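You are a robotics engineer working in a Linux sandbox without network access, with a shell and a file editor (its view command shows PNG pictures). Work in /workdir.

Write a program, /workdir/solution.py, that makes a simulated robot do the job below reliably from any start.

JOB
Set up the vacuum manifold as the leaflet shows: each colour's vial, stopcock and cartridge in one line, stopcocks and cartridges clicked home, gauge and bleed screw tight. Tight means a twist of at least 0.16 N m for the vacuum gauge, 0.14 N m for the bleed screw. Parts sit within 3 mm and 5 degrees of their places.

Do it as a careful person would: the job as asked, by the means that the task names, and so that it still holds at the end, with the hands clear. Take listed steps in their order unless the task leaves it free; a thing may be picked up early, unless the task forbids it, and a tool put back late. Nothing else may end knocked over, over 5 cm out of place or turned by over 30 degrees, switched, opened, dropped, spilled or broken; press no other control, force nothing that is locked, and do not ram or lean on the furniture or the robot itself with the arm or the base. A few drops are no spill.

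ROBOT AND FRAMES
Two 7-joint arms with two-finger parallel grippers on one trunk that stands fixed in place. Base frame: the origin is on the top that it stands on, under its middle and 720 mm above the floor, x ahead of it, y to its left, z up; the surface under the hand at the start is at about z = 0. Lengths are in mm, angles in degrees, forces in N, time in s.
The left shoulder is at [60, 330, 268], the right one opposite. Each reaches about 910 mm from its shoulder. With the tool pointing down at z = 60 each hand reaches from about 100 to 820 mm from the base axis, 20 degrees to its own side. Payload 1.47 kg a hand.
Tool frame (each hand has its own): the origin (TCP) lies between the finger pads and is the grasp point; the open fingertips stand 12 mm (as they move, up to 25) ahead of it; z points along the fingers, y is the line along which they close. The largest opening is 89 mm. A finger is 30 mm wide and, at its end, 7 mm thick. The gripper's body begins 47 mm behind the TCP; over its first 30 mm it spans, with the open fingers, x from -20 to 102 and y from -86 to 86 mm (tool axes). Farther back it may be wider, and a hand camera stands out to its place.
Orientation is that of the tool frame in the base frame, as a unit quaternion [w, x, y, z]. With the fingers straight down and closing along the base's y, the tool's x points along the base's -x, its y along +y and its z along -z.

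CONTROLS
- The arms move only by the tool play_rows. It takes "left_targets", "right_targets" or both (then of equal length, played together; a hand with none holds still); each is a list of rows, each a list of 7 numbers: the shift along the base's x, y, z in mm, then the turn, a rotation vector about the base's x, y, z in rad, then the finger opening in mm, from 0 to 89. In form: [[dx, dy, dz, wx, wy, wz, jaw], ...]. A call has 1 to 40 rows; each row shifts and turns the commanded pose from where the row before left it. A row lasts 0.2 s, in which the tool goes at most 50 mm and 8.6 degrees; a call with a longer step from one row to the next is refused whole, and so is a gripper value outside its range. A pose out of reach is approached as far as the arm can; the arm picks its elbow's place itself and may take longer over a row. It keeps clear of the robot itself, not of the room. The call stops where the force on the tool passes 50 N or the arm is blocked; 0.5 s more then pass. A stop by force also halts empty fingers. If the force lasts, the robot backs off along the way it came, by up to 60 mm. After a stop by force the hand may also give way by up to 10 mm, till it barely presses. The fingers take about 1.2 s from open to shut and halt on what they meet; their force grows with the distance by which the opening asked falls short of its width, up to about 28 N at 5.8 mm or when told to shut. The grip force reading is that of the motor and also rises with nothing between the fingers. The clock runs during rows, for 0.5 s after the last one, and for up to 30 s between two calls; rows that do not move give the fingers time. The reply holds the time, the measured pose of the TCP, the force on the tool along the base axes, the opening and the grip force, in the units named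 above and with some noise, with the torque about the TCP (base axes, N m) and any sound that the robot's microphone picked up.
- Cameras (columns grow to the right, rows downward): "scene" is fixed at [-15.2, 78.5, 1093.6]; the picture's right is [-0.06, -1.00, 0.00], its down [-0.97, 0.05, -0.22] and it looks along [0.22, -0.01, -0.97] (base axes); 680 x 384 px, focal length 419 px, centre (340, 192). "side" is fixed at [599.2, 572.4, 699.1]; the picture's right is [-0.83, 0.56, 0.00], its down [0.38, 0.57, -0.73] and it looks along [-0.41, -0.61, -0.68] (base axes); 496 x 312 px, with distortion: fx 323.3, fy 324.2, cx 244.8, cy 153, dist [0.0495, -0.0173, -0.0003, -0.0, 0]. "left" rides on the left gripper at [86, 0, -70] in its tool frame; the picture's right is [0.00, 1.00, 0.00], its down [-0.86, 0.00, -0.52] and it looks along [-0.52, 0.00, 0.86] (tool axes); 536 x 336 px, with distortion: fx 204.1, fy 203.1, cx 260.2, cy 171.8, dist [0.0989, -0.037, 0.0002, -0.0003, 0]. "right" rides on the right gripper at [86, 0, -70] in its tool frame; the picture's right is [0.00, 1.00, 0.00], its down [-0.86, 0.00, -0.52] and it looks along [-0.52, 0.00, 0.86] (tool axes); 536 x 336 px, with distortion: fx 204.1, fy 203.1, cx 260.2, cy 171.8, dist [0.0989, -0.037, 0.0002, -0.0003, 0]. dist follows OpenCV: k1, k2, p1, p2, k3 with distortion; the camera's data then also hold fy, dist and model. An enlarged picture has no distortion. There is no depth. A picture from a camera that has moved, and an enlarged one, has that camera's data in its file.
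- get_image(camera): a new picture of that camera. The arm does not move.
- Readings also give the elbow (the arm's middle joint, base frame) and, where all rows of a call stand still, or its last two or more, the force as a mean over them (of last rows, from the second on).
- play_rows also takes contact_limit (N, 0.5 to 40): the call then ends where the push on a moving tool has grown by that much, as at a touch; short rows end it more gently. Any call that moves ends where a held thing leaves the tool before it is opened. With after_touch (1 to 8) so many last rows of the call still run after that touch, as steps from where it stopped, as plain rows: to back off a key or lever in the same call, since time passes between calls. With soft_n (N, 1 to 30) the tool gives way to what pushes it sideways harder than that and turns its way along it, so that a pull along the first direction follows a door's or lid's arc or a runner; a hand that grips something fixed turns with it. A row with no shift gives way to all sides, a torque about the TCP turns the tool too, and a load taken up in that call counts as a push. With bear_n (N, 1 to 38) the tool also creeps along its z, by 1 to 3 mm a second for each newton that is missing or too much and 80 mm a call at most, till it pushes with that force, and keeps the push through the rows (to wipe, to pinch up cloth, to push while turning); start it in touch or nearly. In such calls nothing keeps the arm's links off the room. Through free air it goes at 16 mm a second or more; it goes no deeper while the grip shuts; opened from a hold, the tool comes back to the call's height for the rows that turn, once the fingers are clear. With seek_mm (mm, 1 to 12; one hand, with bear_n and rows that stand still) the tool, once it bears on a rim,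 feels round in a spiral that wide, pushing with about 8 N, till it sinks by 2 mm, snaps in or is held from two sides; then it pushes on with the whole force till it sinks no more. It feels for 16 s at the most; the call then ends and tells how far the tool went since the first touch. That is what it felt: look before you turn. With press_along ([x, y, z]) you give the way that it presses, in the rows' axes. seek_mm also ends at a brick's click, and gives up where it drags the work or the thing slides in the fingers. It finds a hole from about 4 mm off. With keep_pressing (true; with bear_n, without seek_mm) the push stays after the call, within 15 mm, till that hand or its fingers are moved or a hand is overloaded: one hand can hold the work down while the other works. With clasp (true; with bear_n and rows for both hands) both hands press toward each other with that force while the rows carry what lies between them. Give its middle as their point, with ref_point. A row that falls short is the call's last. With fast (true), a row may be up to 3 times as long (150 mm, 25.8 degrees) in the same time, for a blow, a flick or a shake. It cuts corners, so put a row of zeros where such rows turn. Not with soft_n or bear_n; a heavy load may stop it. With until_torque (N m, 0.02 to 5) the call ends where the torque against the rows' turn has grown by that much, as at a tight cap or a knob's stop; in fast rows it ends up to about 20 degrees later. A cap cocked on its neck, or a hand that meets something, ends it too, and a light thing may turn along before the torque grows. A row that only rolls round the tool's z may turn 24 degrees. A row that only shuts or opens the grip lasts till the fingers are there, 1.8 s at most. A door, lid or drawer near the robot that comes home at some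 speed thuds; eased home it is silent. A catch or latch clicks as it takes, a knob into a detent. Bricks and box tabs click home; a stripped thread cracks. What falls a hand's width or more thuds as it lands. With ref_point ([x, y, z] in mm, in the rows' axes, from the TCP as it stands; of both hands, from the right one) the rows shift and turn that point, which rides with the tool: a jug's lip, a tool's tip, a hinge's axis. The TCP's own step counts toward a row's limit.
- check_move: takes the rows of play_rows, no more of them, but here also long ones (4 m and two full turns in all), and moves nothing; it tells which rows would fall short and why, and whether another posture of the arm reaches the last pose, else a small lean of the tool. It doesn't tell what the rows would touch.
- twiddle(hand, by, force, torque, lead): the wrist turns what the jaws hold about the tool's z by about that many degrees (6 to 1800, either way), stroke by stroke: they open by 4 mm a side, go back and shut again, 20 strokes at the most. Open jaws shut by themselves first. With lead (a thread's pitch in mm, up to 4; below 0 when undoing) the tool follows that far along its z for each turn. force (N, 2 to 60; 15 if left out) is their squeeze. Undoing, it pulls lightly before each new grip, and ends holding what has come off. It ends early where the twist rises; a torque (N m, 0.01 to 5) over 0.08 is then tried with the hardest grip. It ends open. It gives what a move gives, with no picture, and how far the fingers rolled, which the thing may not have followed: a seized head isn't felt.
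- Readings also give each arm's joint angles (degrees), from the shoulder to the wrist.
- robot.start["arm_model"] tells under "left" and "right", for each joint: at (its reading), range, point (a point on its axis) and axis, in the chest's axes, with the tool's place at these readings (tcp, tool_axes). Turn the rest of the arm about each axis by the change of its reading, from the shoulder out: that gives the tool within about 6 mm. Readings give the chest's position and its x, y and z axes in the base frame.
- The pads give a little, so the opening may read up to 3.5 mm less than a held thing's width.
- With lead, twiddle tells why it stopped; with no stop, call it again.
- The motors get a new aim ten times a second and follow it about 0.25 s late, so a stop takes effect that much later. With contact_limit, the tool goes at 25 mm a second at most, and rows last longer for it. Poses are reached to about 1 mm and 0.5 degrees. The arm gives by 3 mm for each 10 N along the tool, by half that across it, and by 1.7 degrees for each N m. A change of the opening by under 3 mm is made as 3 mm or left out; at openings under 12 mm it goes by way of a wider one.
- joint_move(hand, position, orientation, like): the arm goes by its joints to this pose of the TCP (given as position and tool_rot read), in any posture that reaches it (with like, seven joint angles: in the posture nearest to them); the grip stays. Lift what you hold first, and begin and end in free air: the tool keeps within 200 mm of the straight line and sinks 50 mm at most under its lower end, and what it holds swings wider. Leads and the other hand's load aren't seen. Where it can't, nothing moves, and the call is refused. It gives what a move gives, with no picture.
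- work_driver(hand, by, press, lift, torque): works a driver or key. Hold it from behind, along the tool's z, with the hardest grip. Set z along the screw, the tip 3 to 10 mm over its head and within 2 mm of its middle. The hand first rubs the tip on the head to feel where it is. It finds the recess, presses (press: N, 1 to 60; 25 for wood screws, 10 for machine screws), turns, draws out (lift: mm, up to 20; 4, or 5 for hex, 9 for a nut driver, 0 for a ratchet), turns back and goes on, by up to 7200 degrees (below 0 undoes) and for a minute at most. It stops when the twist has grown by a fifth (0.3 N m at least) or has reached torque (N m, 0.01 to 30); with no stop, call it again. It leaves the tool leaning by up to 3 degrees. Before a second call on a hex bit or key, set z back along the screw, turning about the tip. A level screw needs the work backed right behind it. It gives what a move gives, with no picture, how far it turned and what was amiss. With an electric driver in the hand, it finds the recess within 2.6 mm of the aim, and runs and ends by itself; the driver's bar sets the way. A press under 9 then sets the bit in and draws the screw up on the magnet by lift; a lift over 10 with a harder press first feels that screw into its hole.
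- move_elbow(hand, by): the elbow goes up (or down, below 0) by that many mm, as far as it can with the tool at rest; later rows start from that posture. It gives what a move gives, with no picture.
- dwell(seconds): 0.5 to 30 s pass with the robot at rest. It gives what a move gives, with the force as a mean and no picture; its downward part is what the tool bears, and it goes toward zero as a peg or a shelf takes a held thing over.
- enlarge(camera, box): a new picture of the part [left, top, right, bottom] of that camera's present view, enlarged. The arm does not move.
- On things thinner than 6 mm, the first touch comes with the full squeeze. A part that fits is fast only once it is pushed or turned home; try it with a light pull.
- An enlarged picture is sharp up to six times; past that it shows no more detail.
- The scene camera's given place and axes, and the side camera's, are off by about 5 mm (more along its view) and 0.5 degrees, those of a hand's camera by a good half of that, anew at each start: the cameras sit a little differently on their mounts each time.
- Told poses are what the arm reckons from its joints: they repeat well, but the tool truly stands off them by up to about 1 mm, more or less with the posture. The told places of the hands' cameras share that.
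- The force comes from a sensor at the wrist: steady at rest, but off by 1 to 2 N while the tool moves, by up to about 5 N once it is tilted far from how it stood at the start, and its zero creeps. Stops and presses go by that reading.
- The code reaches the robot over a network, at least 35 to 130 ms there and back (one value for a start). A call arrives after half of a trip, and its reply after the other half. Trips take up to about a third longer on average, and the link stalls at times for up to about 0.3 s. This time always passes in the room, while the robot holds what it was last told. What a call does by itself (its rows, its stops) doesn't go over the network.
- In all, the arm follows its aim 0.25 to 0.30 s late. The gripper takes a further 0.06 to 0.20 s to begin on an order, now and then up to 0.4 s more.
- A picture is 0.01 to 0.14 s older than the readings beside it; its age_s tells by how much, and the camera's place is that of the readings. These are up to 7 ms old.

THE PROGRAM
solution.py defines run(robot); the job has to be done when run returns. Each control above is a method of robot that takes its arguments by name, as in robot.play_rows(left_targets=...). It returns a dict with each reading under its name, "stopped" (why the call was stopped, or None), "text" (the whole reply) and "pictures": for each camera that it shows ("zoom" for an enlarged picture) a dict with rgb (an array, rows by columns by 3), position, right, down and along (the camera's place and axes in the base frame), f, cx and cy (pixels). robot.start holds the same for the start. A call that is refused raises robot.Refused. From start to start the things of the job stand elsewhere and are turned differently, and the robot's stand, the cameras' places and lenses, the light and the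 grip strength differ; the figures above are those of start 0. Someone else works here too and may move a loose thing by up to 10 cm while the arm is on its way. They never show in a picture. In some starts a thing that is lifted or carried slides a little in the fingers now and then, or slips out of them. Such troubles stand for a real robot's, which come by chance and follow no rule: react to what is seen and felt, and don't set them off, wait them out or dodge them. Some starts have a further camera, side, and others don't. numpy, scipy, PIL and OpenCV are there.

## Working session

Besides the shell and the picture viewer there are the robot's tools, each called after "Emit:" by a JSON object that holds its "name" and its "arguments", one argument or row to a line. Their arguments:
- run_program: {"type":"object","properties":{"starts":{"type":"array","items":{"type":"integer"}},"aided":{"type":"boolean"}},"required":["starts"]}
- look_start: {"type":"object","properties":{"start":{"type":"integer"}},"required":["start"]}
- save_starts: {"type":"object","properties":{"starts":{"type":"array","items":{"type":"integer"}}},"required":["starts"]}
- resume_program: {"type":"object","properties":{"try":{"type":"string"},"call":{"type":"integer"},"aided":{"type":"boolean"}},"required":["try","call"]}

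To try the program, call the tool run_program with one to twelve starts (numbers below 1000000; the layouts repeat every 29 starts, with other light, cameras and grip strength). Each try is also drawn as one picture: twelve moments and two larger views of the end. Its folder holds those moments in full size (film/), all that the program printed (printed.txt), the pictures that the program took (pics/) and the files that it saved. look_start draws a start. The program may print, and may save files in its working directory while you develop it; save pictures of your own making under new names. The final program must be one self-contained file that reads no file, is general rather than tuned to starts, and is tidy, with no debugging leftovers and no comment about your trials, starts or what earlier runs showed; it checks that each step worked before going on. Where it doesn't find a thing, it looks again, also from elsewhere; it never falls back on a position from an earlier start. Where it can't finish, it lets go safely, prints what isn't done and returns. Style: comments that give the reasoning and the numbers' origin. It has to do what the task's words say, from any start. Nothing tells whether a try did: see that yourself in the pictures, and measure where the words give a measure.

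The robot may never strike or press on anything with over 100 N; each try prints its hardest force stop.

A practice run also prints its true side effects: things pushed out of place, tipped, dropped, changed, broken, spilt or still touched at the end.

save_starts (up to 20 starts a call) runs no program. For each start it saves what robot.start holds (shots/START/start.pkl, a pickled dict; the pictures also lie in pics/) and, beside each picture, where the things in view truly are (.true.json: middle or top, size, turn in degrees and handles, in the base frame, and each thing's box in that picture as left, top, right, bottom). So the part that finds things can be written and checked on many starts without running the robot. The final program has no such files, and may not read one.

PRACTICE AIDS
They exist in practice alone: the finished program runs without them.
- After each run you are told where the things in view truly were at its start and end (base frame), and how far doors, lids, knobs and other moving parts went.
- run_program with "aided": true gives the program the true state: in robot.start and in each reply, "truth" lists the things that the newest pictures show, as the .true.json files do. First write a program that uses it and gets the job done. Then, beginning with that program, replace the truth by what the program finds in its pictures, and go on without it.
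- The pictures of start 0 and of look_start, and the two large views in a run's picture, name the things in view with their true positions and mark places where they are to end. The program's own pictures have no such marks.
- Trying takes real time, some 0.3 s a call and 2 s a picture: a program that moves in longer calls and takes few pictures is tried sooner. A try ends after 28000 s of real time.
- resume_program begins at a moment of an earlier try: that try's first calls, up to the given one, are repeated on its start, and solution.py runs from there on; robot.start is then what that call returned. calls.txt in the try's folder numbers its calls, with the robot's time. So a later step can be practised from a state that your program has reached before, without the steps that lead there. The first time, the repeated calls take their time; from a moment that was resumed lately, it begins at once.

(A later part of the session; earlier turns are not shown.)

```bash
cd /workdir && cat dev/src/06_plan.py
```

```text
# ---------------------------------------------------------------------------------------------
# Choosing grips and poses
# ---------------------------------------------------------------------------------------------

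TORQUES = {"gauge": 0.22, "bleed": 0.20}    # N m: those asked for, and 0.06 for the sensor's error
ROOMY = 7                                   # how far each open finger stands off the part
LIFT = 28                                   # takes a part out of the deepest hole, the vials' 20 mm
PITCHES = (0, 6, -6, 12, -12, 20, -20, 30, -30, 42, -42, 55, -55)   # at 55 the hand nears the bench


def hold(part, axes, tips):
    """What the fingers get with these axes and their tips' middle here, both in the part's frame.

    Gives the grip, the width, how long the line of contact is, and how far the pads' nearest and
    farthest edges lie from the part's top; None if they miss or would meet something wider first.
    Pads that close askew to the axis only have to cover the part's middle.
    """
    skin, askew = (part.skin - tips) @ axes, abs(axes[2, 1]) > 0.05
    heights = np.arange(0, part.length + 0.1, 0.5)
    line = (part.stem + heights[:, None] * Z - tips) @ axes
    inside = np.min([16 - np.abs(line[:, 0]), -line[:, 2], 32 + line[:, 2]], 0)     # of the pad's edges
    for start, end, width in [(part.spot - 1, part.spot + 1, 80)] if askew else part.grips:
        under = (np.abs(skin[:, :2]) < (15.5, width / 2 + 12)).all(1) & (skin[:, 2] < 0.5)
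        stretch = (start <= heights) & (heights <= end)
        met = heights[stretch & (inside > 2)]
        if len(met) > 4 and under.any() and np.ptp(skin[under, 1]) < width + 1.5:
            low, high = skin[under, 1].min(), skin[under, 1].max()
            tool = frame(tips + axes @ (0, (low + high) / 2, -finger_reach(high - low)), axes)
            cover = min(2 * inside[stretch].min(), 16 - np.abs(line[stretch, 0]).max())
            return SimpleNamespace(
                grip=inverse(tool), width=high - low, contact=cover if askew else np.ptp(met),
                depth=part.length - heights[inside > 2][0] + 2, bare=part.length - part.skin[under, 2].max())
    return None


def top_hold(part, roll, depth):
    return hold(part, pointing_down(roll), part.stem + (part.length - depth) * Z)


class Planner:
    """Works out how to pick a part up, pass it over, set it in or lay it aside."""

    def __init__(self, scout):
        self.scout, self.room, self.arms = scout, scout.room, scout.arms
        self.failures = []      # part, arm and tool pose of each attempt that went wrong
        self.known = {}         # slow answers, which hold till something is moved

    def once(self, key, work):
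            self.known[key] = work()

    def postures(self, arm, way):
        """The postures down a way that leads out; ways within about 12 mm share them."""
        key = tuple(np.round(np.r_[way[0][:3, :2].ravel() * 20, way[0][:3, 3] / 12, way[-1][2, 3] / 12]))
        return self.once((arm, key), lambda: arm.postures(way[::-1]))

    def clearance(self, tool, points, part):
        return self.room.distance(place(tool, points), (part,), 20).min()

    def way_out(self, tool, points, part, step):
        """Poses from the tool's out to free air, by this step and then up; and their clearance."""
        way = [tool, shifted(tool, step)]
        gaps = [self.clearance(shifted(tool, step * k), points, part)
                for k in np.linspace(0, 1, int(norm(step) / 14) + 2)]
        for rise in range(18, 150, 18):
            if gaps[-1] > 14 or min(gaps) < 0 or (rise > 75 and gaps[-1] > 8):
                break
            way.append(shifted(way[1], rise * Z))
            gaps.append(self.clearance(way[-1], points, part))
        return way[:2] + way[-1:], min(gaps)

    def distrust(self, part, arm, tool):
        """A cost for trying again what has gone wrong before."""
        return sum(1.5 for p, a, t in self.failures if p is part and a is arm
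                   and norm(t[:3, 3] - tool[:3, 3]) < 40 and angle(t[:3, :3].T, tool[:3, :3].T).max() < 20)

    @staticmethod
    def slant_limit(part):
        """How far aslant a part may be held to set it in; a screw needs no more than a light push."""
        return 43 if part.kind in TORQUES else 31

    def seating(self, arm, part, grip, width):
        """How the arm sets the part in with this grip, or None."""
        # A stopcock's lever has to face the hand's camera, or it could not be aimed.
        if angle(grip[:3, 2], -Z) > self.slant_limit(part) or (part.kind == "stopcock" and grip[0, 0] < 0.6):
            return None
        rise = max(part.seat + part.mouth, 92) - part.seat + 20       # over its hole and the tank's rim
        # Round parts get their turn from the hand: count it from the line along which that closes.
        start = np.degrees(np.arctan2(grip[1, 0], grip[1, 1])) if len(part.spins) > 1 else 0

        def option(spin, margin):
            yield 0.2 * (ROOMY - margin)
            tool = self.scout.seat(part, spin) @ inverse(grip)
            # Best with the fingers closing along the tank or across it, as they then have most room.
            yield abs((self.scout.tank.pose[:3, :3].T @ tool[:3, 1])[:2].prod()) + self.distrust(part, arm, tool)
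            way, gap = self.way_out(tool, hand_shape(width + 2 * margin)[1], part, rise * Z)
            if gap < 1.2:
                return None
            yield 0.4 * (6 - gap)
            q = self.postures(arm, way)
            if q is None:
                return None
            yield arm.strain(q[-1]) - 0.3
            return SimpleNamespace(spin=spin, way=way, posture=q[0], margin=max(margin, 1.8))

        # Beside the gauge the fingers have just the room to come off the part.
        return cheapest(option(start + spin, margin) for spin in part.spins for margin in (ROOMY, 0))

    def meeting(self, giver, part, grip, width):
        """Where and how the other hand takes the part over by its top, or None."""
        taker, (giver_shape, giver_points) = giver.other, hand_shape(width + 2 * ROOMY)

        def option(roll, depth):
            yield 0.15 * (part.head - depth)
            held = self.once((part, roll, depth), lambda: top_hold(part, roll, depth))
            relative, (shape, points) = grip @ inverse(held.grip), hand_shape(held.width + 2 * ROOMY)
            # The cameras see the part best, and are least in the way, from opposite sides.
            yield 0.4 * (1 - relative[2, 0])
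            if min(giver_shape.distance(place(relative, points)).min(),
                   shape.distance(place(inverse(relative), giver_points)).min()) < 1.8:
                return None
            seating = self.once((taker, part, depth), lambda: self.seating(taker, part, held.grip, held.width))
            if seating is None:
                return None
            yield 0.5 * (seating.cost - 0.5)
            return list(self.venues(giver, part, grip, giver_points, held, relative))

        rolls = [180] if part.kind == "stopcock" else range(0, 360, 30)
        return cheapest((option(roll, depth) for roll in rolls for depth in range(part.head, 5, -2)), 25000)

    def venues(self, giver, part, grip, points, held, relative):
        """Options for the two hands to meet: in a V, each from its own side, low over the bench."""
        taker, taking = giver.other, hand_shape(held.width + 2 * ROOMY)[1]
        # The V in the giver's frame: z is its middle, and x leads from the giver to the taker.
        vee = frame(place(grip, part.shape.middle), axes_along(-Z - relative[:3, 2] + 1e-3 * X, Z - relative[:3, 2]))

        def by_spot(spot):
            # What slips out should fall on the bench, and not far.
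            over_tank = self.scout.tank.distance(np.array([*spot[:2], 50])) < 50
            yield abs(spot[0] - 330) / 200 + abs(spot[1]) / 400 + (spot[2] - 170) / 200 + 0.6 * over_tank
            return [by_turns(spot, *turns) for turns in itertools.product((0, 30, -30), (0, 30, -30), (0, 20, -20))
                    if np.count_nonzero(turns) < 3]

        def by_turns(spot, lean, yaw, tip):
            yield (abs(lean) + abs(yaw) + 1.5 * abs(tip)) / 60
            tool = frame(spot, turn(Z, yaw - 90 * giver.side) @ turn(X, lean) @ turn(Y, tip)) @ inverse(vee)
            goal = tool @ relative
            before, after = goal @ frame(-110 * Z), tool @ frame(-80 * Z)
            for pose, hand in ((tool, points), (goal, taking), (before, taking), (after, points)):
                if self.clearance(pose, hand[::3], part) < 20 or place(pose, hand)[:, 2].min() < 60:
                    return None
            yield self.distrust(part, giver, tool)
            ours = self.postures(giver, [after, tool])
            theirs = ours and taker.postures([before, goal], ours[0])
            if not theirs:
                return None
            yield 0.6 * (giver.strain(ours[0]) + taker.strain(theirs[1]) - 1.6)
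            yield (20 - min(giver.link_clearance(np.array(ours)).min(), taker.link_clearance(np.array(theirs)).min())) / 10
            return SimpleNamespace(held=held, postures=(ours[0], theirs[0]), tool=tool)

        return map(by_spot, itertools.product((330, 400, 260), range(-200, 201, 100), (170, 240, 320)))

    def picking(self, part, aside=False):
        """The best way to pick the part up where it lies, with what has to follow; or None."""
        pose, axis = part.pose, part.pose[:3, 2]
        standing, floor = abs(axis[2]) > 0.95, max(place(pose, part.skin)[:, 2].min(), 0)
        plain = top_hold(part, 180, part.head)
        setters = [] if aside else [arm for arm in self.arms if part.kind == "lid"
                                    or self.seating(arm, part, plain.grip, plain.width)]

        def by_direction(key, closing):
            if abs(closing[2]) > 0.44:      # beyond 26 degrees the lower finger can't get round the part
                return None
            ahead = turn(closing, key[1]) @ unit(closing * closing[2] - Z)
            yield (angle(ahead, -Z) / 28) ** 2 + 3 * abs(closing[2])
            axes, slant = np.stack([np.cross(closing, ahead), closing, ahead], 1), angle(ahead, -axis)
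            along = abs(closing @ axis)
            # A part that is held askew may twist in the fingers, the more so the less square it is.
            uses = [("lay aside", 8 + 4 * along * np.sqrt(1.001 - along ** 2), self.arms)]
            if along < 0.05 and slant < self.slant_limit(part):
                uses.append(("set in", slant / 20, setters))
            if along < 0.05 and slant > 60:
                uses.append(("pass", 1.5, [arm.other for arm in setters]))
            return [by_use(key, axes, margin, *use) for use in uses if use[2] for margin in (ROOMY, 3.5)]

        def by_use(key, axes, margin, use, cost, arms):
            yield cost + 0.2 * (ROOMY - margin)
            # The pads' middle is tried along the axis or, where they close askew, across the part.
            if abs(axes[:, 1] @ axis) < 0.05:
                width, span = part.grips[-1][2], part.length / 2 + 14
                anchors = place(pose, part.stem + (part.length / 2 + np.arange(-1, 1, 0.05)[:, None] * span) * Z)
            else:
                width = part.length
                anchors = place(pose, part.spot * Z) + np.arange(-14, 15, 2)[:, None] * unit(np.cross(axes[:, 1], Z))
            # The pads reach up to 10 mm past the axis, and stay 1.2 mm over what the part rests on.
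            sag = 15 * abs(axes[2, 0]) + (width / 2 + margin + 7) * abs(axes[2, 1])
            past = np.minimum((anchors[:, 2:] - floor - 1.2 - sag) / -axes[2, 2], 10)
            return [by_place((*key, k), axes, margin, use, arms, tips)
                    for k, tips in enumerate(anchors + past * axes[:, 2])]

        def by_place(key, axes, margin, use, arms, tips):
            held = hold(part, pose[:3, :3].T @ axes, place(inverse(pose), tips))
            if held is None or (use == "pass" and held.bare < 8):
                return None
            yield 0.15 * (10 - held.contact)
            if use == "set in" or standing and axis[2] > 0:
                yield 0.1 * abs(held.depth - part.head)
            else:       # near its middle, and with room over its top for the other hand
                yield 0.02 * abs(part.length - held.bare - held.depth)
                yield 0.3 * (part.head + 2.5 - held.bare) * (use == "pass")
            tool, opening = pose @ inverse(held.grip), min(held.width + 2 * margin, 88)
            hand, points = hand_shape(opening)
            if self.clearance(tool, points, part) < 0.8 or hand.distance(place(held.grip, part.skin[::3])).min() < 1:
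                return None
            way, gap = self.way_out(tool, points, part, -65 * axes[:, 2])
            gap = min(gap, self.clearance(shifted(tool, LIFT * Z * standing), points, part))
            if gap < 0.8:
                return None
            yield 0.4 * (6 - gap) + 1.0 * (gap < 2)
            sight = np.linspace(part.middle, place(way[1], CAMERA_PLACE), 20)[2:]
            yield 0.6 * (self.room.distance(sight, (part,)).min() < 3)
            plan = dict(use=use, grip=held.grip, width=held.width, opening=opening, way=way)
            return [by_arm(key, SimpleNamespace(arm=arm, **plan)) for arm in arms]

        def by_arm(key, plan):
            arm = plan.arm
            yield self.distrust(part, arm, plan.way[0]) + (arm.side * pose[1, 3] < 0) * min(abs(pose[1, 3]) / 500, 0.2)
            q = self.postures(arm, plan.way)
            if q is None:
                return None
            plan.posture = q[0]
            yield arm.strain(q[-1]) - 0.5
            if plan.use != "lay aside":
                work = self.seating if plan.use == "set in" else self.meeting
                alike = key[1:] if standing and len(part.spins) > 1 else key     # round parts have no heading
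                sequel = self.once((arm, part, plan.use, alike), lambda: work(arm, part, plan.grip, plan.width))
                if sequel is None:
                    return None
                yield 0.5 * (sequel.cost - 2)
            return plan

        if standing:
            rolls = {"lid": (90, 270), "stopcock": range(0, 360, 90)}.get(part.kind, range(0, 360, 15))
            closings = [turn(axis, roll) @ pose[:3, 0] for roll in rolls]
        else:
            # Across the axis. Where a wall leaves no room for that: end to end or, if stubby, any way.
            across = unit(np.cross(axis, Z))
            closings = [turn(axis, roll) @ across for roll in range(0, 360, 9)] + [axis, -axis]
            closings += [turn(Z, yaw) @ across for yaw in range(0, 360, 15) if yaw % 90 and part.length < 40]
        return cheapest(by_direction((k, pitch), closing) for k, closing in enumerate(closings) for pitch in PITCHES)

    def staging(self, arm):
        """Where the arm can lay its load down: on a clear patch that both hands reach. Or None."""
        part, points = arm.load, hand_shape(min(arm.gap + 2 * ROOMY, 89))[1]
        skin = place(arm.grip, part.skin[::3])
        # Lean the tool so that the part comes as near to a rest as it can.
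        lean = min(range(-55, 56), key=lambda k: abs(k) / 20 + min(
            abs(angle(pointing_down(0, k) @ arm.grip[:3, 2], Z) - angle(axes[:, 2], Z))
            for axes, height in part.rests if height >= 0))

        def by_spot(spot):
            yield norm(spot - (320, 0, 0)) / 250 + (110 - self.room.distance(spot[None], (part,), 110)[0]) / 25
            return [by_yaw(spot, yaw) for yaw in range(0, 360, 45)]

        def by_yaw(spot, yaw):
            axes = pointing_down(yaw, lean)
            lowest = min((skin @ axes[2]).min(), (points @ axes[2]).min() - 1)
            tool = frame((spot - axes @ skin.mean(0)) * (1, 1, 0) - lowest * Z, axes)
            way, gap = self.way_out(tool, np.r_[points, skin], part, 60 * Z)
            if gap < 6:
                return None
            yield 0.1 * (20 - gap) + self.distrust(part, arm, tool)
            q = self.postures(arm, way)
            if q is None:
                return None
            yield arm.strain(q[-1]) - 0.5 + 0.1 * np.abs(q[0] - arm.joints).max()
            return SimpleNamespace(way=way, posture=q[0], spare=place(tool, points)[:, 2].min() - 1)

        spots = np.array(list(itertools.product(range(160, 521, 30), range(-300, 301, 30), [8])), float)
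        return cheapest(map(by_spot, spots))
```

```bash
cd /workdir && cat dev/src/07_job.py
```

```text
# ---------------------------------------------------------------------------------------------
# The job
# ---------------------------------------------------------------------------------------------

LIGHT_PUSH = 5      # well over the force sensor's error
FIRM_PUSH = 22      # the push fits click home at 10 to 15 N
PITCH = 0.9         # about that of both threads, which take three to six turns


def caught(part, width, gap):
    """Whether the fingers have stopped on the part. The pads give by up to 3.5 mm, and they may
    miss a stopcock's lever and close on its 13 mm body."""
    return (13 if part.kind == "stopcock" else width) - 4 < gap < width + 2


def centred(part, grip, gap):
    """The grip with the part's stem where the shut pads leave it: midway, but for a lever."""
    offset = -np.sign(grip[1, 0]) * max(gap - 13, 0) / 2 * (part.kind == "stopcock")
    return shifted(grip, (offset - place(grip, part.stem + part.length * Z)[1]) * Y)


class Job:
    def __init__(self, robot):
        room, readings = Room(), dict(robot.start)
        self.arms = left, right = [Arm(robot, name, room, readings) for name in ("left", "right")]
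        left.other, right.other = right, left
        self.room, self.scout = room, Scout(room, self.arms)
        self.planner = Planner(self.scout)
        self.attempt = None     # the part, arm and tool pose now being tried
        self.slack = set()      # the screws that have been set in but aren't yet tight
        self.misses = 0         # how often the present grip has let its part down

    def holder(self, part):
        return next((arm for arm in self.arms if arm.load is part), None)

    def undone(self, parts):
        return [p for p in parts if p not in self.scout.home or p in self.slack]

    # -- single stages

    def pick(self, part, aside=False):
        scout = self.scout
        before = part.pose
        side = 0 if before is None else before[1, 3]
        scout.examine(part, min(self.arms, key=lambda arm: -arm.side * side))
        offset = (part.pose - scout.seat(part, 0))[:3, 3]
        if part in self.slack and norm(offset[:2]) < 4 and abs(offset[2]) < part.mouth:
            return scout.home.add(part)     # it is in its port after all, and would take the lid along
        self.planner.known.clear()
        plan = self.planner.picking(part, aside)
        if plan is None:
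            return self.make_room(part, aside)
        note('PICK', part.name, plan.arm.name, plan.use, 'cost', plan.cost, 'tool', plan.way[0], 'w', plan.width, plan.opening, 'grip', plan.grip, error(part, part.pose))  # DEV
        arm, pose = plan.arm, part.pose
        self.attempt = part, arm, plan.way[0]
        arm.set_fingers(plan.opening)
        arm.approach(plan)
        # A last look, with this arm's own error in it, also shows if the part was moved meanwhile.
        round_ = abs(pose[2, 2]) > 0.95 and len(part.spins) > 1
        seen = scout.track(part, [arm.camera.look(part.middle, 2 * part.shape.radius + 60)],
                           (5, 5, 0.05, 0.05, 0.05, 0.05 if round_ else 8), 0.4)
        tool = part.pose @ inverse(plan.grip)
        # Where something spoils the view from here, it must do that the part has twice been found there.
        stayed = before is not None and norm(before[:3, 3] - pose[:3, 3]) < 2 and self.planner.distrust(*self.attempt)
        if norm(tool[:3, 3] - plan.way[0][:3, 3]) > 3.5 or not (seen or stayed):
            raise Setback(f"the {part.name} isn't where it was")
        arm.glide(tool @ frame(-55 * Z))
        short = arm.feel(tool)
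        if short > 3:
            raise Setback(f"the fingers met something on their way to the {part.name}")
        arm.set_fingers(0)
        # A part that was met askew may turn square to the pads.
        if not (caught(part, plan.width, arm.gap) or (plan.use == "lay aside" and arm.gap > 9)):
            arm.set_fingers(plan.opening)
            raise Setback(f"the fingers didn't get the {part.name} right")
        arm.load, arm.grip, part.pose = part, inverse(arm.pose) @ part.pose, None
        arm.grip[1, 3] = plan.grip[1, 3]
        if plan.use != "lay aside":
            arm.grip = centred(part, arm.grip, arm.gap)
        self.misses = 2 * (plan.use == "lay aside")
        arm.withdraw()

    def make_room(self, part, aside):
        """No grip fits: lay the nearest loose neighbour aside."""
        near = [p for p in self.scout.loose() if p is not part and p.pose is not None
                and p.distance(part.middle) < part.shape.radius + 50]
        if aside or not near:
            raise Setback(f"the fingers have no room at the {part.name}")
        self.pick(min(near, key=lambda p: p.distance(part.middle)), aside=True)

    def lay_aside(self, arm):
        part, plan = arm.load, self.planner.staging(arm)
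        if plan is None:
            raise Setback(f"there is no room to lay the {part.name} down")
        note('ASIDE', part.name, arm.name, plan.way[0])  # DEV
        self.attempt = part, arm, plan.way[0]
        arm.approach(plan)
        unloaded = arm.read("ft_force")
        # A part that touches down aslant swivels flat between the pads as the hand goes on down.
        arm.feel(shifted(plan.way[0], -3 * Z), 8)
        if plan.spare > 5:
            arm.feel(shifted(plan.way[0], -plan.spare * Z), max(8 - (arm.read("ft_force") - unloaded)[2], 1))
        arm.ease(unloaded)
        self.let_go(arm, arm.pose @ arm.grip)

    def let_go(self, arm, pose, margin=ROOMY):
        arm.load.pose, arm.load = pose, None
        arm.set_fingers(arm.gap + 2 * margin)
        arm.withdraw()

    def pass_over(self, giver, plan):
        scout, part, taker, held = self.scout, giver.load, giver.other, plan.held
        note('PASS', part.name, giver.name, plan.tool, 'cost', plan.cost, 'grip', held.grip)  # DEV
        self.attempt = part, giver, plan.tool
        taker.set_fingers(held.width + 2 * ROOMY)
        giver.travel(plan.postures[0])
        taker.travel(plan.postures[1])
        start, views = taker.pose, [scout.look_at_load(giver, giver)]
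        try:
            for ahead in (25, 0):
                views.insert(0, scout.look_at_load(taker, giver))
                if scout.fit_grip(giver, views) is None:
                    raise Setback(f"the {part.name} isn't seen in the hand")
                goal = giver.pose @ giver.grip @ inverse(held.grip)
                # If the part sits deeper in the giver's fingers than was meant, take less of it.
                for back in range(part.head - 4):
                    points = place(goal @ frame(-back * Z), taker.outline())
                    if hand_shape(giver.gap)[0].distance(place(inverse(giver.pose), points)).min() > 1.8:
                        break
                if held.depth - back < 5 or not taker.reaches(goal @ frame(-(back + ahead) * Z)):
                    raise Setback(f"the other hand can't get at the {part.name}")
                taker.glide(goal @ frame(-(back + 25) * Z))
            if taker.feel(goal @ frame(-back * Z)) > 2.5:
                raise Setback(f"the hands met before the {part.name} was reached")
            grip = inverse(taker.pose) @ giver.pose @ giver.grip
            taker.set_fingers(0)
            if not caught(part, held.width, taker.gap):
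                raise Setback(f"the other hand didn't get the {part.name} right")
        except Setback:
            taker.set_fingers(held.width + 2 * ROOMY)
            taker.glide(start)
            raise
        # The pads set the part square to them.
        grip = frame(grip[:3, 3], axes_along(grip[:3, 2] * (1, 0, 1), grip[:3, 0]))
        taker.load, taker.grip, giver.load, self.misses = part, centred(part, grip, taker.gap), None, 0
        giver.set_fingers(giver.gap + 2 * ROOMY)
        giver.glide(giver.pose @ frame(-80 * Z))
        giver.park()

    def set_in(self, arm, plan):
        scout, part = self.scout, arm.load
        note('SET', part.name, arm.name, plan.way[0], 'cost', plan.cost)  # DEV
        self.attempt = part, arm, plan.way[0]
        arm.approach(plan)
        if part is scout.lid:       # held over the tank, it would hide the rings
            arm.glide(shifted(arm.pose, 10 * Z - 70 * scout.tank.pose[:3, 1]))
        scout.follow(arm, place(scout.seat(part, 0), part.mouth * Z if part is not scout.lid else -45 * Z))
        scout.check_grip(arm)
        seat = scout.seat(part, plan.spin)
        tool = seat @ inverse(arm.grip)
        if angle(tool[:3, 2], plan.way[0][:3, 2]) > 5 or norm(tool[:3, 3] - plan.way[0][:3, 3]) > 12:
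            note('SLID', part.name)  # DEV
            return      # it has slid in the fingers; the next stage plans for the grip as it is now

        def tip():
            return (arm.pose @ arm.grip)[:3, 3] - seat[:3, 3]

        arm.glide(shifted(tool, plan.way[1][:3, 3] - plan.way[0][:3, 3]))
        arm.call("dwell", seconds=0.5)
        unloaded = arm.read("ft_force")
        if arm.feel(shifted(tool, (part.mouth + 4) * Z)) > 3:
            raise Setback(f"something is in the way of the {part.name}")
        arm.nudge(-tip() * (1, 1, 0))
        # A cartridge's tip is a close fit. The bleed screw's thread stops it 5 mm short of its seat.
        heard = arm.press(12 if part.kind == "cartridge" else LIGHT_PUSH, unloaded)
        entered = 6.2 if part.kind == "bleed" else min(part.mouth - 3, 4.5)
        note('  light', part.kind, tip())  # DEV
        if tip()[2] > entered and "snap" not in heard:      # it may be on the hole's rim
            heard += arm.press(9, unloaded, seek_mm=4)
            note('  seek', part.kind, tip())  # DEV
        done = tip()[2] < entered
        if part.kind == "stopcock" and "snap" not in heard:
            arm.ease(unloaded)
            self.aim_lever(arm, seat)
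        if part.kind in ("stopcock", "cartridge"):
            for _ in range(2):
                if "snap" not in heard and tip()[2] < part.mouth:
                    heard += arm.press(FIRM_PUSH, unloaded)
                    note('  firm', part.kind, tip())  # DEV
            done = "snap" in heard
        arm.ease(unloaded)
        if not (done or (part.kind not in ("vial", "lid") and self.holds_fast(arm, seat[:3, 3]))):
            raise Setback(f"the {part.name} didn't go in")
        if part.kind == "vial":
            self.stand_up(arm)
        if part.kind in TORQUES:
            self.slack.add(part)
        scout.home.add(part)
        self.let_go(arm, seat, plan.margin)
        if part.kind in ("vial", "lid"):
            self.confirm(arm, part)
        else: arm.camera.look(part.middle, 150); note('HOME', part.name, error(part, seat))  # DEV

    def holds_fast(self, arm, port):
        """Whether a part that seems not to be in is in after all; it would carry the lid off.

        The wrist hardly feels so light a load, so rise by 10 mm and see if the lid comes along.
        """
        start, before = arm.pose, self.scout.sight_manifold(arm.camera.look(port, 170))
        arm.glide(shifted(start, 10 * Z), step=3)
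        after = self.scout.sight_manifold(arm.camera.look(port, 170))
        note('  HOLDS', before, after)  # DEV
        if before is None or (after is not None and norm(place(after @ inverse(before), port) - port) < 3):
            return False
        arm.glide(start, step=2)
        return True

    def aim_lever(self, arm, seat):
        """A stopcock clicks home at any turn, and it may have turned while it found its port."""
        for _ in range(3):
            pose = self.scout.fit_lever(arm.load, arm.pose @ arm.grip, [self.scout.look_at_load(arm, arm)])
            arm.grip, lever = inverse(arm.pose) @ pose, seat[:3, :3].T @ pose[:3, 0]
            off = np.degrees(np.arctan2(lever[1], lever[0]))
            note('  lever', off)  # DEV
            if abs(off) < 1.5:
                return
            arm.glide(*turned_copies(arm.pose, Z, [-off], arm.grip[:3, 3]))

    def stand_up(self, arm):
        """Only its ring holds a vial, so it stays at whatever slant it is let go."""
        for _ in range(2):
            score, pose = self.scout.fit_in_ring(arm.load, [self.scout.look_at_load(arm, arm)])
            if score < IN_RING or angle(pose[:3, 2], Z) < 2.5:
                return
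            arm.grip = inverse(arm.pose) @ pose
            upright = frame(self.scout.seat(arm.load, 0)[:3, 3] + Z / 2, axes_along(Z, pose[:3, 0]))
            note('STAND UP', arm.load.name)  # DEV
            arm.glide(upright @ inverse(arm.grip))

    def tighten(self, part):
        """Turn a screw in by a good three turns at most, from a fresh grip that is deep and central."""
        scout, held = self.scout, top_hold(part, 90, part.head)
        plans = [(self.planner.seating(arm, part, held.grip, held.width), arm) for arm in self.arms]
        plans = [(plan.cost + norm(arm.pose[:3, 3] - part.middle) / 500, plan, arm) for plan, arm in plans if plan]
        if not plans:
            raise Setback(f"neither hand can get at the {part.name}")
        _, plan, arm = min(plans, key=lambda p: p[0])
        note('TIGHTEN', part.name, arm.name, plan.way[0], 'cost', plan.cost)  # DEV
        self.attempt = part, arm, plan.way[0]
        arm.set_fingers(held.width + 2 * ROOMY)
        arm.approach(plan)
        scout.follow(arm, part.middle)
        tool = scout.seat(part, plan.spin) @ inverse(held.grip)
        arm.glide(shifted(tool, plan.way[1][:3, 3] - plan.way[0][:3, 3]))
        if arm.feel(tool) > 3:
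            raise Setback(f"the fingers met something on their way to the {part.name}")
        arm.set_fingers(0)
        if not caught(part, held.width, arm.gap):
            arm.set_fingers(held.width + 2 * ROOMY)
            scout.home.remove(part)
            raise Setback(f"the {part.name} isn't in its port")
        reply = arm.call("twiddle", hand=arm.name, by=1200, force=15, torque=TORQUES[part.kind], lead=PITCH)
        arm.opening = arm.gap
        if "rose to the torque" in reply["text"]:
            self.slack.remove(part)
        arm.withdraw()

    def confirm(self, arm, part):
        """See that a vial or the lid sits right; the other parts click, or come tight."""
        scout, seat = self.scout, part.pose
        view = arm.camera.look(part.middle, 2 * part.shape.radius + 60)
        if part.kind == "vial":
            score, part.pose = scout.fit_in_ring(part, [view])
            right = score > IN_RING and angle(part.pose[:3, 2], Z) < 3.5
        else:
            right = scout.track(part, [view], (3, 3, 0.05, 0.05, 0.05, 1), 0.35) and norm((part.pose - seat)[:3, 3]) < 3
        note('CONFIRM', part.name, right)  # DEV
        if not right:
            scout.home.remove(part)
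            raise Setback(f"the {part.name} doesn't sit right")
        part.pose = seat

    # -- the whole

    def advance(self, part):
        """Bring the part one stage nearer to its place."""
        planner = self.planner
        planner.known.clear()
        arm = next((arm for arm in self.arms if arm.load), None)
        if arm is None:
            return self.tighten(part) if part in self.scout.home else self.pick(part)
        if arm.load is part and self.misses < 2:
            seating = planner.seating(arm, part, arm.grip, arm.gap)
            if seating:
                return self.set_in(arm, seating)
            meeting = angle(arm.grip[:3, 2], -Z) > 55 and planner.meeting(arm, part, arm.grip, arm.gap)
            if meeting:
                return self.pass_over(arm, meeting)
        self.lay_aside(arm)

    def recover(self, setback):
        """After a setback: see whether the load is still there, and get into free air."""
        print(setback)
        note('SETBACK', setback)  # DEV
        if self.attempt and setback.blame:
            self.planner.failures.append(self.attempt)
        self.misses += setback.blame
        for arm in self.arms:
            if arm.load:
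                arm.set_fingers(0)
                if arm.gap < 5:     # it has slipped out: start to look for it under the hand
                    note('DROPPED', arm.load.name, arm.pose)  # DEV
                    arm.load.pose, arm.load = levelled(arm.pose @ arm.grip, 0), None
                    arm.call("dwell", seconds=2)
            try:
                arm.withdraw()
            except Setback as further:
                print(further)

    def do_step(self, parts):
        """Set these parts in, those with most room first; says whether all are home."""
        scout, stages = self.scout, dict.fromkeys(parts, 0)

        def crowding(part):
            return 0 if part.pose is None else -self.room.distance(part.middle[None], (part, *scout.holders), 150)[0]

        while True:
            # A part takes three stages, or five if it is laid aside first. The rest is for setbacks.
            waiting = [p for p in self.undone(parts) if stages[p] < 24]
            if not waiting:
                return not self.undone(parts)
            part = min(waiting, key=lambda p: (not self.holder(p), stages[p] // 6, p not in self.slack, crowding(p)))
            stages[part] += 1
            self.attempt = None
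            try:
                self.advance(part)
            except Setback as setback:
                stages[part] += 1
                self.recover(setback)

    def clear_away(self):
        for arm in self.arms:
            try:
                if arm.load:
                    self.planner.known.clear()
                    self.lay_aside(arm)
                arm.withdraw()
                arm.park()
            except Setback as setback:
                print(setback)

    def look_around(self):
        for _ in range(3):
            try:
                return self.scout.survey()
            except Setback as setback:
                self.recover(setback)
        return False

    def work(self):
        scout = self.scout
        if self.look_around():
            for kinds in (("vial",), ("lid",), ("gauge", "bleed"), ("stopcock",), ("cartridge",)):
                if not self.do_step([p for p in scout.parts + [scout.lid] if p.kind in kinds]):
                    break
        self.clear_away()
        missing = [p.name for p in self.undone(scout.parts + [scout.lid])]
        print("Not done: " + ", ".join(missing) if missing else "The manifold is set up.")


def run(robot):
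    Job(robot).work()
```

```bash
cd /workdir && sed -n 1,290p dev/src/05_scout.py
```

```text
# ---------------------------------------------------------------------------------------------
# Finding things
# ---------------------------------------------------------------------------------------------

BENCH = ((-60, 700), (-760, 820))       # the part of the bench that the arms can reach, x and y
SURE = 0.5                              # a fit to the wrong patch seldom meets half its edges
IN_RING = 0.37                          # an empty ring meets under a third of a vial's


def turned_copies(pose, axis, angles, about=(0, 0, 0)):
    """The pose turned by each angle round an axis in the base frame, through a point of its own."""
    pivot = place(pose, about)
    return [frame(pivot) @ frame(axes=turn(axis, a)) @ frame(-pivot) @ pose for a in angles]


class Scout:
    """Keeps the room's things up to date from the hand cameras."""

    def __init__(self, room, arms):
        self.room, self.arms = room, arms
        self.tank = Thing("tank", TANK)
        self.holders = [Thing("fittings holder", FITTINGS_HOLDER), Thing("vial holder", VIAL_HOLDER)]
        self.leaflets = [Thing("leaflet", LEAFLET) for _ in range(2)]
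        self.wall = Thing("wall", Shape(Solid((0, 300), (-1500, 1500), (0, 1500))))
        self.lid = Part("lid")
        self.parts = ([Part(kind, c) for kind in ("vial", "stopcock", "cartridge") for c in COLOURS]
                      + [Part("gauge"), Part("bleed")])
        self.home = set()       # the parts that have been set in
        room.things += [self.wall, self.tank, self.lid, *self.holders, *self.leaflets, *self.parts]

    def loose(self):
        return [p for p in self.parts if p not in self.home and all(p is not a.load for a in self.arms)]

    def seat(self, part, spin):
        """The part's pose when it is home."""
        return self.tank.pose @ frame(part.line + part.seat * Z, turn(Z, spin))

    def screens(self):
        """What is known well enough to count on its hiding what lies behind it."""
        return [t for t in dict.fromkeys((self.tank, self.lid, *self.holders, *self.home)) if t.pose is not None]

    # -- in pictures

    def find_line(self, thing, views):
        """The tank or the lid, from any two of its coloured places at the right distance."""
        floors = [0] if thing is self.tank else [LID_HEIGHT] if thing in self.home else [0, LID_HEIGHT + 3]
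        found = []
        for view, floor in itertools.product(views, floors):
            heights = dict.fromkeys(COLOURS, RING_HEIGHT if thing is self.tank else floor + PORT_HEIGHT - 4)
            for part in self.home if thing is self.tank or floor else ():       # these stand on its places
                if part.colour:
                    heights[part.colour] = max(heights[part.colour], part.seat + part.spot)
            spots = [(LINE[c], view.at_height(ray, heights[c]) * (1, 1, 0)) for c in COLOURS for ray in view.patches(c)]
            poses = []
            for (a, p), (b, q) in itertools.combinations(spots, 2):
                if a[0] < b[0] and abs(norm(q - p) / (b[0] - a[0]) - 1) < 0.15:
                    axes = axes_along(Z, q - p)
                    poses.append(frame(((p + q) - axes @ (a + b)) / 2 + floor * Z, axes))
            found += [fit([view], thing.shape, pose, LEVEL, screens=self.home) for pose in poses[:40]]
        score, pose = max(found, key=lambda f: f[0], default=(0, None))
        note('find_line', thing.name, score, pose)  # DEV
        return pose if score > 0.4 else None

    def find_furniture(self, views):
        """The leaflets by their bright lower edges, the fittings holder by its outline."""
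        holder, feet, plates = self.holders[0], [], []
        foot = Solid((-1, 1), (-210, 210), (0, 0))
        for view in views:
            for pose in view.outlines(foot, "white", ((380, 800), (-1150, 750)), 4, range(-12, 13, 2), 6,
                                      lambda normal: normal[0] < 0):
                face = pose @ frame(axes=turn(Z, -90) @ turn(X, LEAFLET_SLOPE))
                along = [shifted(face, face[:3, 0] * k) for k in range(-120, 121, 15)]
                feet.append(fit([view], LEAFLET, along, LEVEL, reaches=(10, 8, 5, 3))[1])
            for pose in view.outlines(holder.shape.solids[0], "dark", BENCH, 4, range(0, 180, 5), 4):
                plates += turned_copies(pose, Z, (0, 90, 180, 270))
        feet = [fit(views, LEAFLET, pose, LEVEL, reaches=(8, 5, 3)) for pose in feet]
        for leaflet in self.leaflets:
            score, pose = max(feet, key=lambda f: f[0], default=(0, None))
            if score > 0.08:
                leaflet.pose = pose
                feet = [f for f in feet if abs(f[1][1, 3] - pose[1, 3]) > 400]
            note('leaflet', score, pose)  # DEV
        # The leaflets are tents, 193 mm deep, that stand against the wall.
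        self.wall.pose = frame(X * (min([t.pose[0, 3] for t in self.leaflets if t.pose is not None] + [510]) + 180))
        if plates:
            score, pose = fit(views, holder.shape, plates, LEVEL, reaches=(8, 8, 5, 3, 2))
            holder.pose = pose if score > 0.25 else holder.pose
            note('holder', score, pose)  # DEV

    def floors(self, view, ray):
        """The heights that a part seen along this ray may rest on; none if the ray ends out of
        reach, on a leaflet, on the wall or on the robot."""
        way = np.linspace(view.eye, view.at_height(ray, 12), 100)
        if min(norm((way[-1] - arm.shoulder)[:2]) for arm in self.arms) > 760:
            return []
        for thing in self.leaflets + self.room.things[:5]:
            if thing.pose is not None and thing.distance(way).min() < -4:
                return []
        tops = [(self.holders[0], 16), (self.holders[1], 25), (self.tank, RING_HEIGHT), (self.lid, 14)]
        heights = [(t, t.pose[2, 3] + top) for t, top in tops if t.pose is not None]
        return [0] + [h for t, h in heights if t.distance(view.at_height(ray, h - 2)) < 0]

    def resting(self, part, spot_at, floors):
        """For each way to rest, the poses to try; spot_at gives the spot's place for its height."""
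        for (axes, height), floor in itertools.product(part.rests, floors):
            if floor + height >= 0:
                spot = floor + height + axes[2, 2] * part.spot
                if abs(axes[2, 2]) < 0.9 or part.kind == "stopcock":
                    yield [frame(spot_at(spot) - part.spot * a[:, 2], a)
                           for a in (turn(Z, yaw) @ axes for yaw in range(0, 360, 30))]
                else:       # seen from above, a patch's middle tells its height only roughly
                    yield [frame([*spot_at(spot + k)[:2], floor + height], axes) for k in (-9, -3, 3, 9)]

    def rays(self, part, view):
        """Rays to whatever might be this part."""
        if part.colour:
            return view.patches(part.colour)
        corners = [view.at_height(view.ray(c), 0)[:2] for c in itertools.product(*zip((0, 0), view.size))]
        area = np.clip(np.array([np.min(corners, 0), np.max(corners, 0)]).T, *np.array(BENCH).T[..., None])
        if np.diff(area).min() < 50:
            return []
        top = part.shape.solids[-1]
        rounds = view.outlines(top, "any", area, 1.25, count=int(np.prod(np.diff(area)) / 5e4) + 4)
        rays = [unit(place(pose, top.middle) - view.eye) for pose in rounds]
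        if part.kind == "gauge":    # on its side it shows its brass stem, 20 mm from the drum's middle
            rays += [unit(view.at_height(ray, 20) + turn(Z, yaw) @ X * 20 - view.eye)
                     for ray in view.patches("yellow") for yaw in range(0, 360, 30)
                     if feature(view.sample(view.pixel(view.at_height(ray, 20) + turn(Z, yaw) @ X * 17)[None, None]),
                                "dark") > feature(np.median(view.rgb[::8, ::8], (0, 1)), "dark") + 3]
        return rays

    @staticmethod
    def tint(part, pose, views):
        """What speaks against the bleed screw being here: any edge may pass for one of bare steel,
        but no colour."""
        return (part.kind == "bleed") * np.mean([view.coloured(place(pose, part.skin[::9])) for view in views])

    def sightings(self, part, views):
        """Where the part may rest, best first: a merit, the pose, and the line of sight to it."""
        found = []
        for k, view in enumerate(views):
            for ray in self.rays(part, view):
                for poses in self.resting(part, lambda height: view.at_height(ray, height), self.floors(view, ray)):
                    score, pose = fit([view], part.shape, poses, LEVEL, reaches=(6, 5, 3, 1.5))
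                    found.append((score - self.tint(part, pose, [view]), pose, k))
        rated = []
        for score, pose, k in found:
            # Only the right way to rest puts the part in the same place in another view too.
            spot = place(pose, part.spot * Z)
            support = max([s for s, other, j in found if j != k and norm(place(other, part.spot * Z) - spot) < 7] + [0])
            rated.append((score + 0.5 * support, pose,
                          spot + np.arange(-60, 200, 3.0)[:, None] * unit(views[k].eye - spot)))
        best = []
        for sighting in sorted(rated, key=lambda r: -r[0]):
            if len(best) < 8 and all(norm(place(sighting[1] - b[1], part.shape.middle)) > 20 for b in best):
                best.append(sighting)
        return best

    def find_leads(self, parts, views):
        """Give each part the likeliest resting poses that the views suggest, best first.

        A patch in a picture is one thing only, so parts that look alike are sought together, and
        the part with the clearest lead claims its patch first.
        """
        rivals = {p: self.sightings(p, views) for p in self.loose() if p.colour in [q.colour for q in parts]}
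        taken = self.accounted_for(*rivals)
        while rivals:
            ranked = {part: sorted([(merit - 0.5 * any(self.explains(t, part, way) for t in taken), pose)
                                    for merit, pose, way in seen] + [(0, None)] * 2, key=lambda r: -r[0])
                      for part, seen in rivals.items()}
            part = max(ranked, key=lambda p: 2 * ranked[p][0][0] - ranked[p][1][0])
            part.leads = [pose for merit, pose in ranked[part][:3] if merit > 0.3]
            taken += [Thing(part.name, part.shape, pose) for pose in part.leads[:1]]
            note('leads', part.name, [(round(float(m), 2), place(p, part.shape.middle).round().tolist()) for m, p in ranked[part][:3] if p is not None])  # DEV
            del rivals[part]

    def accounted_for(self, *sought):
        """The things whose places are known, and which might be taken for those that are sought."""
        things = (self.tank, self.lid, *self.parts, *(arm.base for arm in self.arms))
        return [t for t in things if t.pose is not None and t not in sought]

    @staticmethod
    def explains(thing, part, way):
        """Whether this line of sight meets the thing where it might be mistaken for the part."""
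        if norm(way - thing.middle).min() > thing.shape.radius + 5:
            return False
        local = place(inverse(thing.pose), way)
        return any(s.distance(local).min() < 3 for s in thing.shape.solids
                   if not part.colour or s.look == part.colour)

    def spots(self, part, views):
        """Where the part's spot may be: where both views' rays meet, or where either sees it rest."""
        if not part.colour:
            return [place(s[1], part.spot * Z) for view in views for s in self.sightings(part, [view])[:2]]
        (a, b), found = views, []
        for u, v in itertools.product(a.patches(part.colour), b.patches(part.colour)):
            (s, t), *_ = np.linalg.lstsq(np.c_[u, -v], b.eye - a.eye, rcond=None)
            spot = (a.eye + s * u + b.eye + t * v) / 2
            if norm(a.eye + s * u - spot) < 4 and -5 < spot[2] < 200:
                found.append(spot)
        return found

    def fit_at(self, part, spot, views):
        """The score and the pose of the part with its spot about here, however it lies."""
        slants = [turn(Z, yaw) @ turn(X, slope) for slope in range(0, 181, 30)
                  for yaw in range(0, 360, 30 if slope % 180 else 360)]
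        rolls = range(0, 360, 60 if part.kind == "stopcock" else 360)
        poses = [frame(spot - axes[:, 2] * part.spot, axes @ turn(Z, roll)) for axes in slants for roll in rolls]
        screens = self.screens()
        score, pose = fit(views, part.shape, poses, screens=screens)
        if place(pose, part.skin)[:, 2].min() < -4:     # nothing lies in the bench
            score = 0
        else:
            spot = place(pose, part.spot * Z)
        # A plain rest, where it agrees, is the more exact: the bench's height is known.
        floors = self.floors(views[0], unit(spot - views[0].eye)) or [0]
        poses = sum(self.resting(part, lambda height: np.r_[spot[:2], height], floors), [])
        if not part.colour:     # with no patch to go by, the spot is known only roughly
            poses = [shifted(p, (x, y, 0)) for p in poses for x in (0, -7, 7) for y in (0, -7, 7)]
        rest_score, rest = fit(views, part.shape, poses, LEVEL, screens=screens)
        note('  fit_at', part.name, score, pose, rest_score, rest)  # DEV
        agrees = angle(rest[:3, 2], pose[:3, 2]) < 12 and norm(place(rest, part.spot * Z) - spot) < 3.5
        if agrees or rest_score > score - 0.06:
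            return max(score, rest_score), rest
        if part.kind == "stopcock":
            # A lever that is out of sight would suit any picture, but it can't be in the bench.
            rolled = [p for p in turned_copies(pose, pose[:3, 2], range(0, 360, 15))
                      if place(p, (11, 0, 16))[2] > 1]
            pose = fit(views, part.shape, rolled or [pose], screens=screens, reaches=(2, 2, 1.2))[1]
        return score, pose

    def fit_in_ring(self, vial, views):
        """The score and the pose of a vial in its ring, about which it can lean by 10 degrees."""
        seat = self.seat(vial, 0)
        poses = [seat] + [turned_copies(seat, turn(Z, yaw) @ X, [7], vial.shape.middle)[0] for yaw in range(0, 360, 60)]
        score, pose = fit(views, vial.shape, poses, (0.7, 0.7, 0.5, 8, 8, 1), screens=self.screens(), reaches=(3, 3, 2, 1.2))
        note('in_ring', vial.name, score, pose, error(vial, pose))  # DEV
        return score, pose

    def locate(self, part, views):
        """The part's pose from two views; None unless it suits them better than any look-alike."""
        rivals = [p for p in self.loose() if p is not part and p.colour == part.colour]
        known = self.accounted_for(part, *rivals)
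        found = []
        for spot in self.spots(part, views):
            score, pose = self.fit_at(part, spot, views)
            ways = [spot + np.arange(-15, 15, 3.0)[:, None] * unit(v.eye - spot) for v in views]
            twice = any(all(self.explains(t, part, way) for way in ways) for t in known)
            found.append((score - 0.2 * twice - self.tint(part, pose, views), score, pose, spot))
        found.sort(key=lambda f: -f[0])
        sure = SURE + 0.05 * (part.kind == "bleed")
        for merit, score, pose, spot in found:
            others = [self.fit_at(rival, spot, views)[0] for rival in rivals] if merit > sure else []
            note('locate', part.name, merit, pose, 'rivals', np.array(others), error(part, pose))  # DEV
            if merit > sure and score > max(others, default=0):
                return pose
        # A near miss is worth a better look.
        part.leads = [pose for merit, _, pose, _ in found[:1] if 0.4 < merit <= sure] + part.leads
        if part.kind == "vial":     # its band and its ring make one patch, which misleads the search above
            score, pose = self.fit_in_ring(part, views)
            if score > IN_RING:
                return pose
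        return None

    def track(self, thing, views, stray=LEVEL, least=SURE, screens=None):
        """Correct a pose that is nearly known; says whether the thing is still there."""
        poses = [shifted(thing.pose, step) for step in (0 * X, 5 * X, -5 * X, 5 * Y, -5 * Y)]
        score, pose = fit(views, thing.shape, poses, stray, screens=self.screens() if screens is None else screens)
        note('track', thing.name, score, pose, 'moved', norm(place(pose, thing.shape.middle) - thing.middle), error(thing, pose))  # DEV
        if score > least:
            thing.pose = pose
        return score > least

    def calibrate(self, views):
        """Find how each hand camera truly sits, from the tank's rings seen from all round.

        The unknowns are each camera's shift and turn, the tank's place, and for each view a
        small shift of its own for the arm's error. Their spreads are those stated for the robot.
        """
        cameras, tank = [arm.camera for arm in self.arms], self.tank
        spreads = np.r_[np.tile(np.r_[3, 3, 4, np.radians([0.35] * 3)], 2), 30, 30, 1, [0.5] * 3 * len(views)]
        total = np.zeros(len(spreads))
        for reach in (12, 10, 8, 5, 3, 2, 1.2, 1.2):
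            normal, pull = np.diag(spreads ** -2.0), -total / spreads ** 2
            for k, view in enumerate(views):
                own = slice(15 + 3 * k, 18 + 3 * k)
                _, points, across, offset, sure, step, _ = find_edges(
                    view, TANK, shifted(tank.pose, total[own])[None], reach)
                slope, c, axes = np.zeros((len(points), len(spreads))), 6 * cameras.index(view.camera), view.pose[:3, :3]
```

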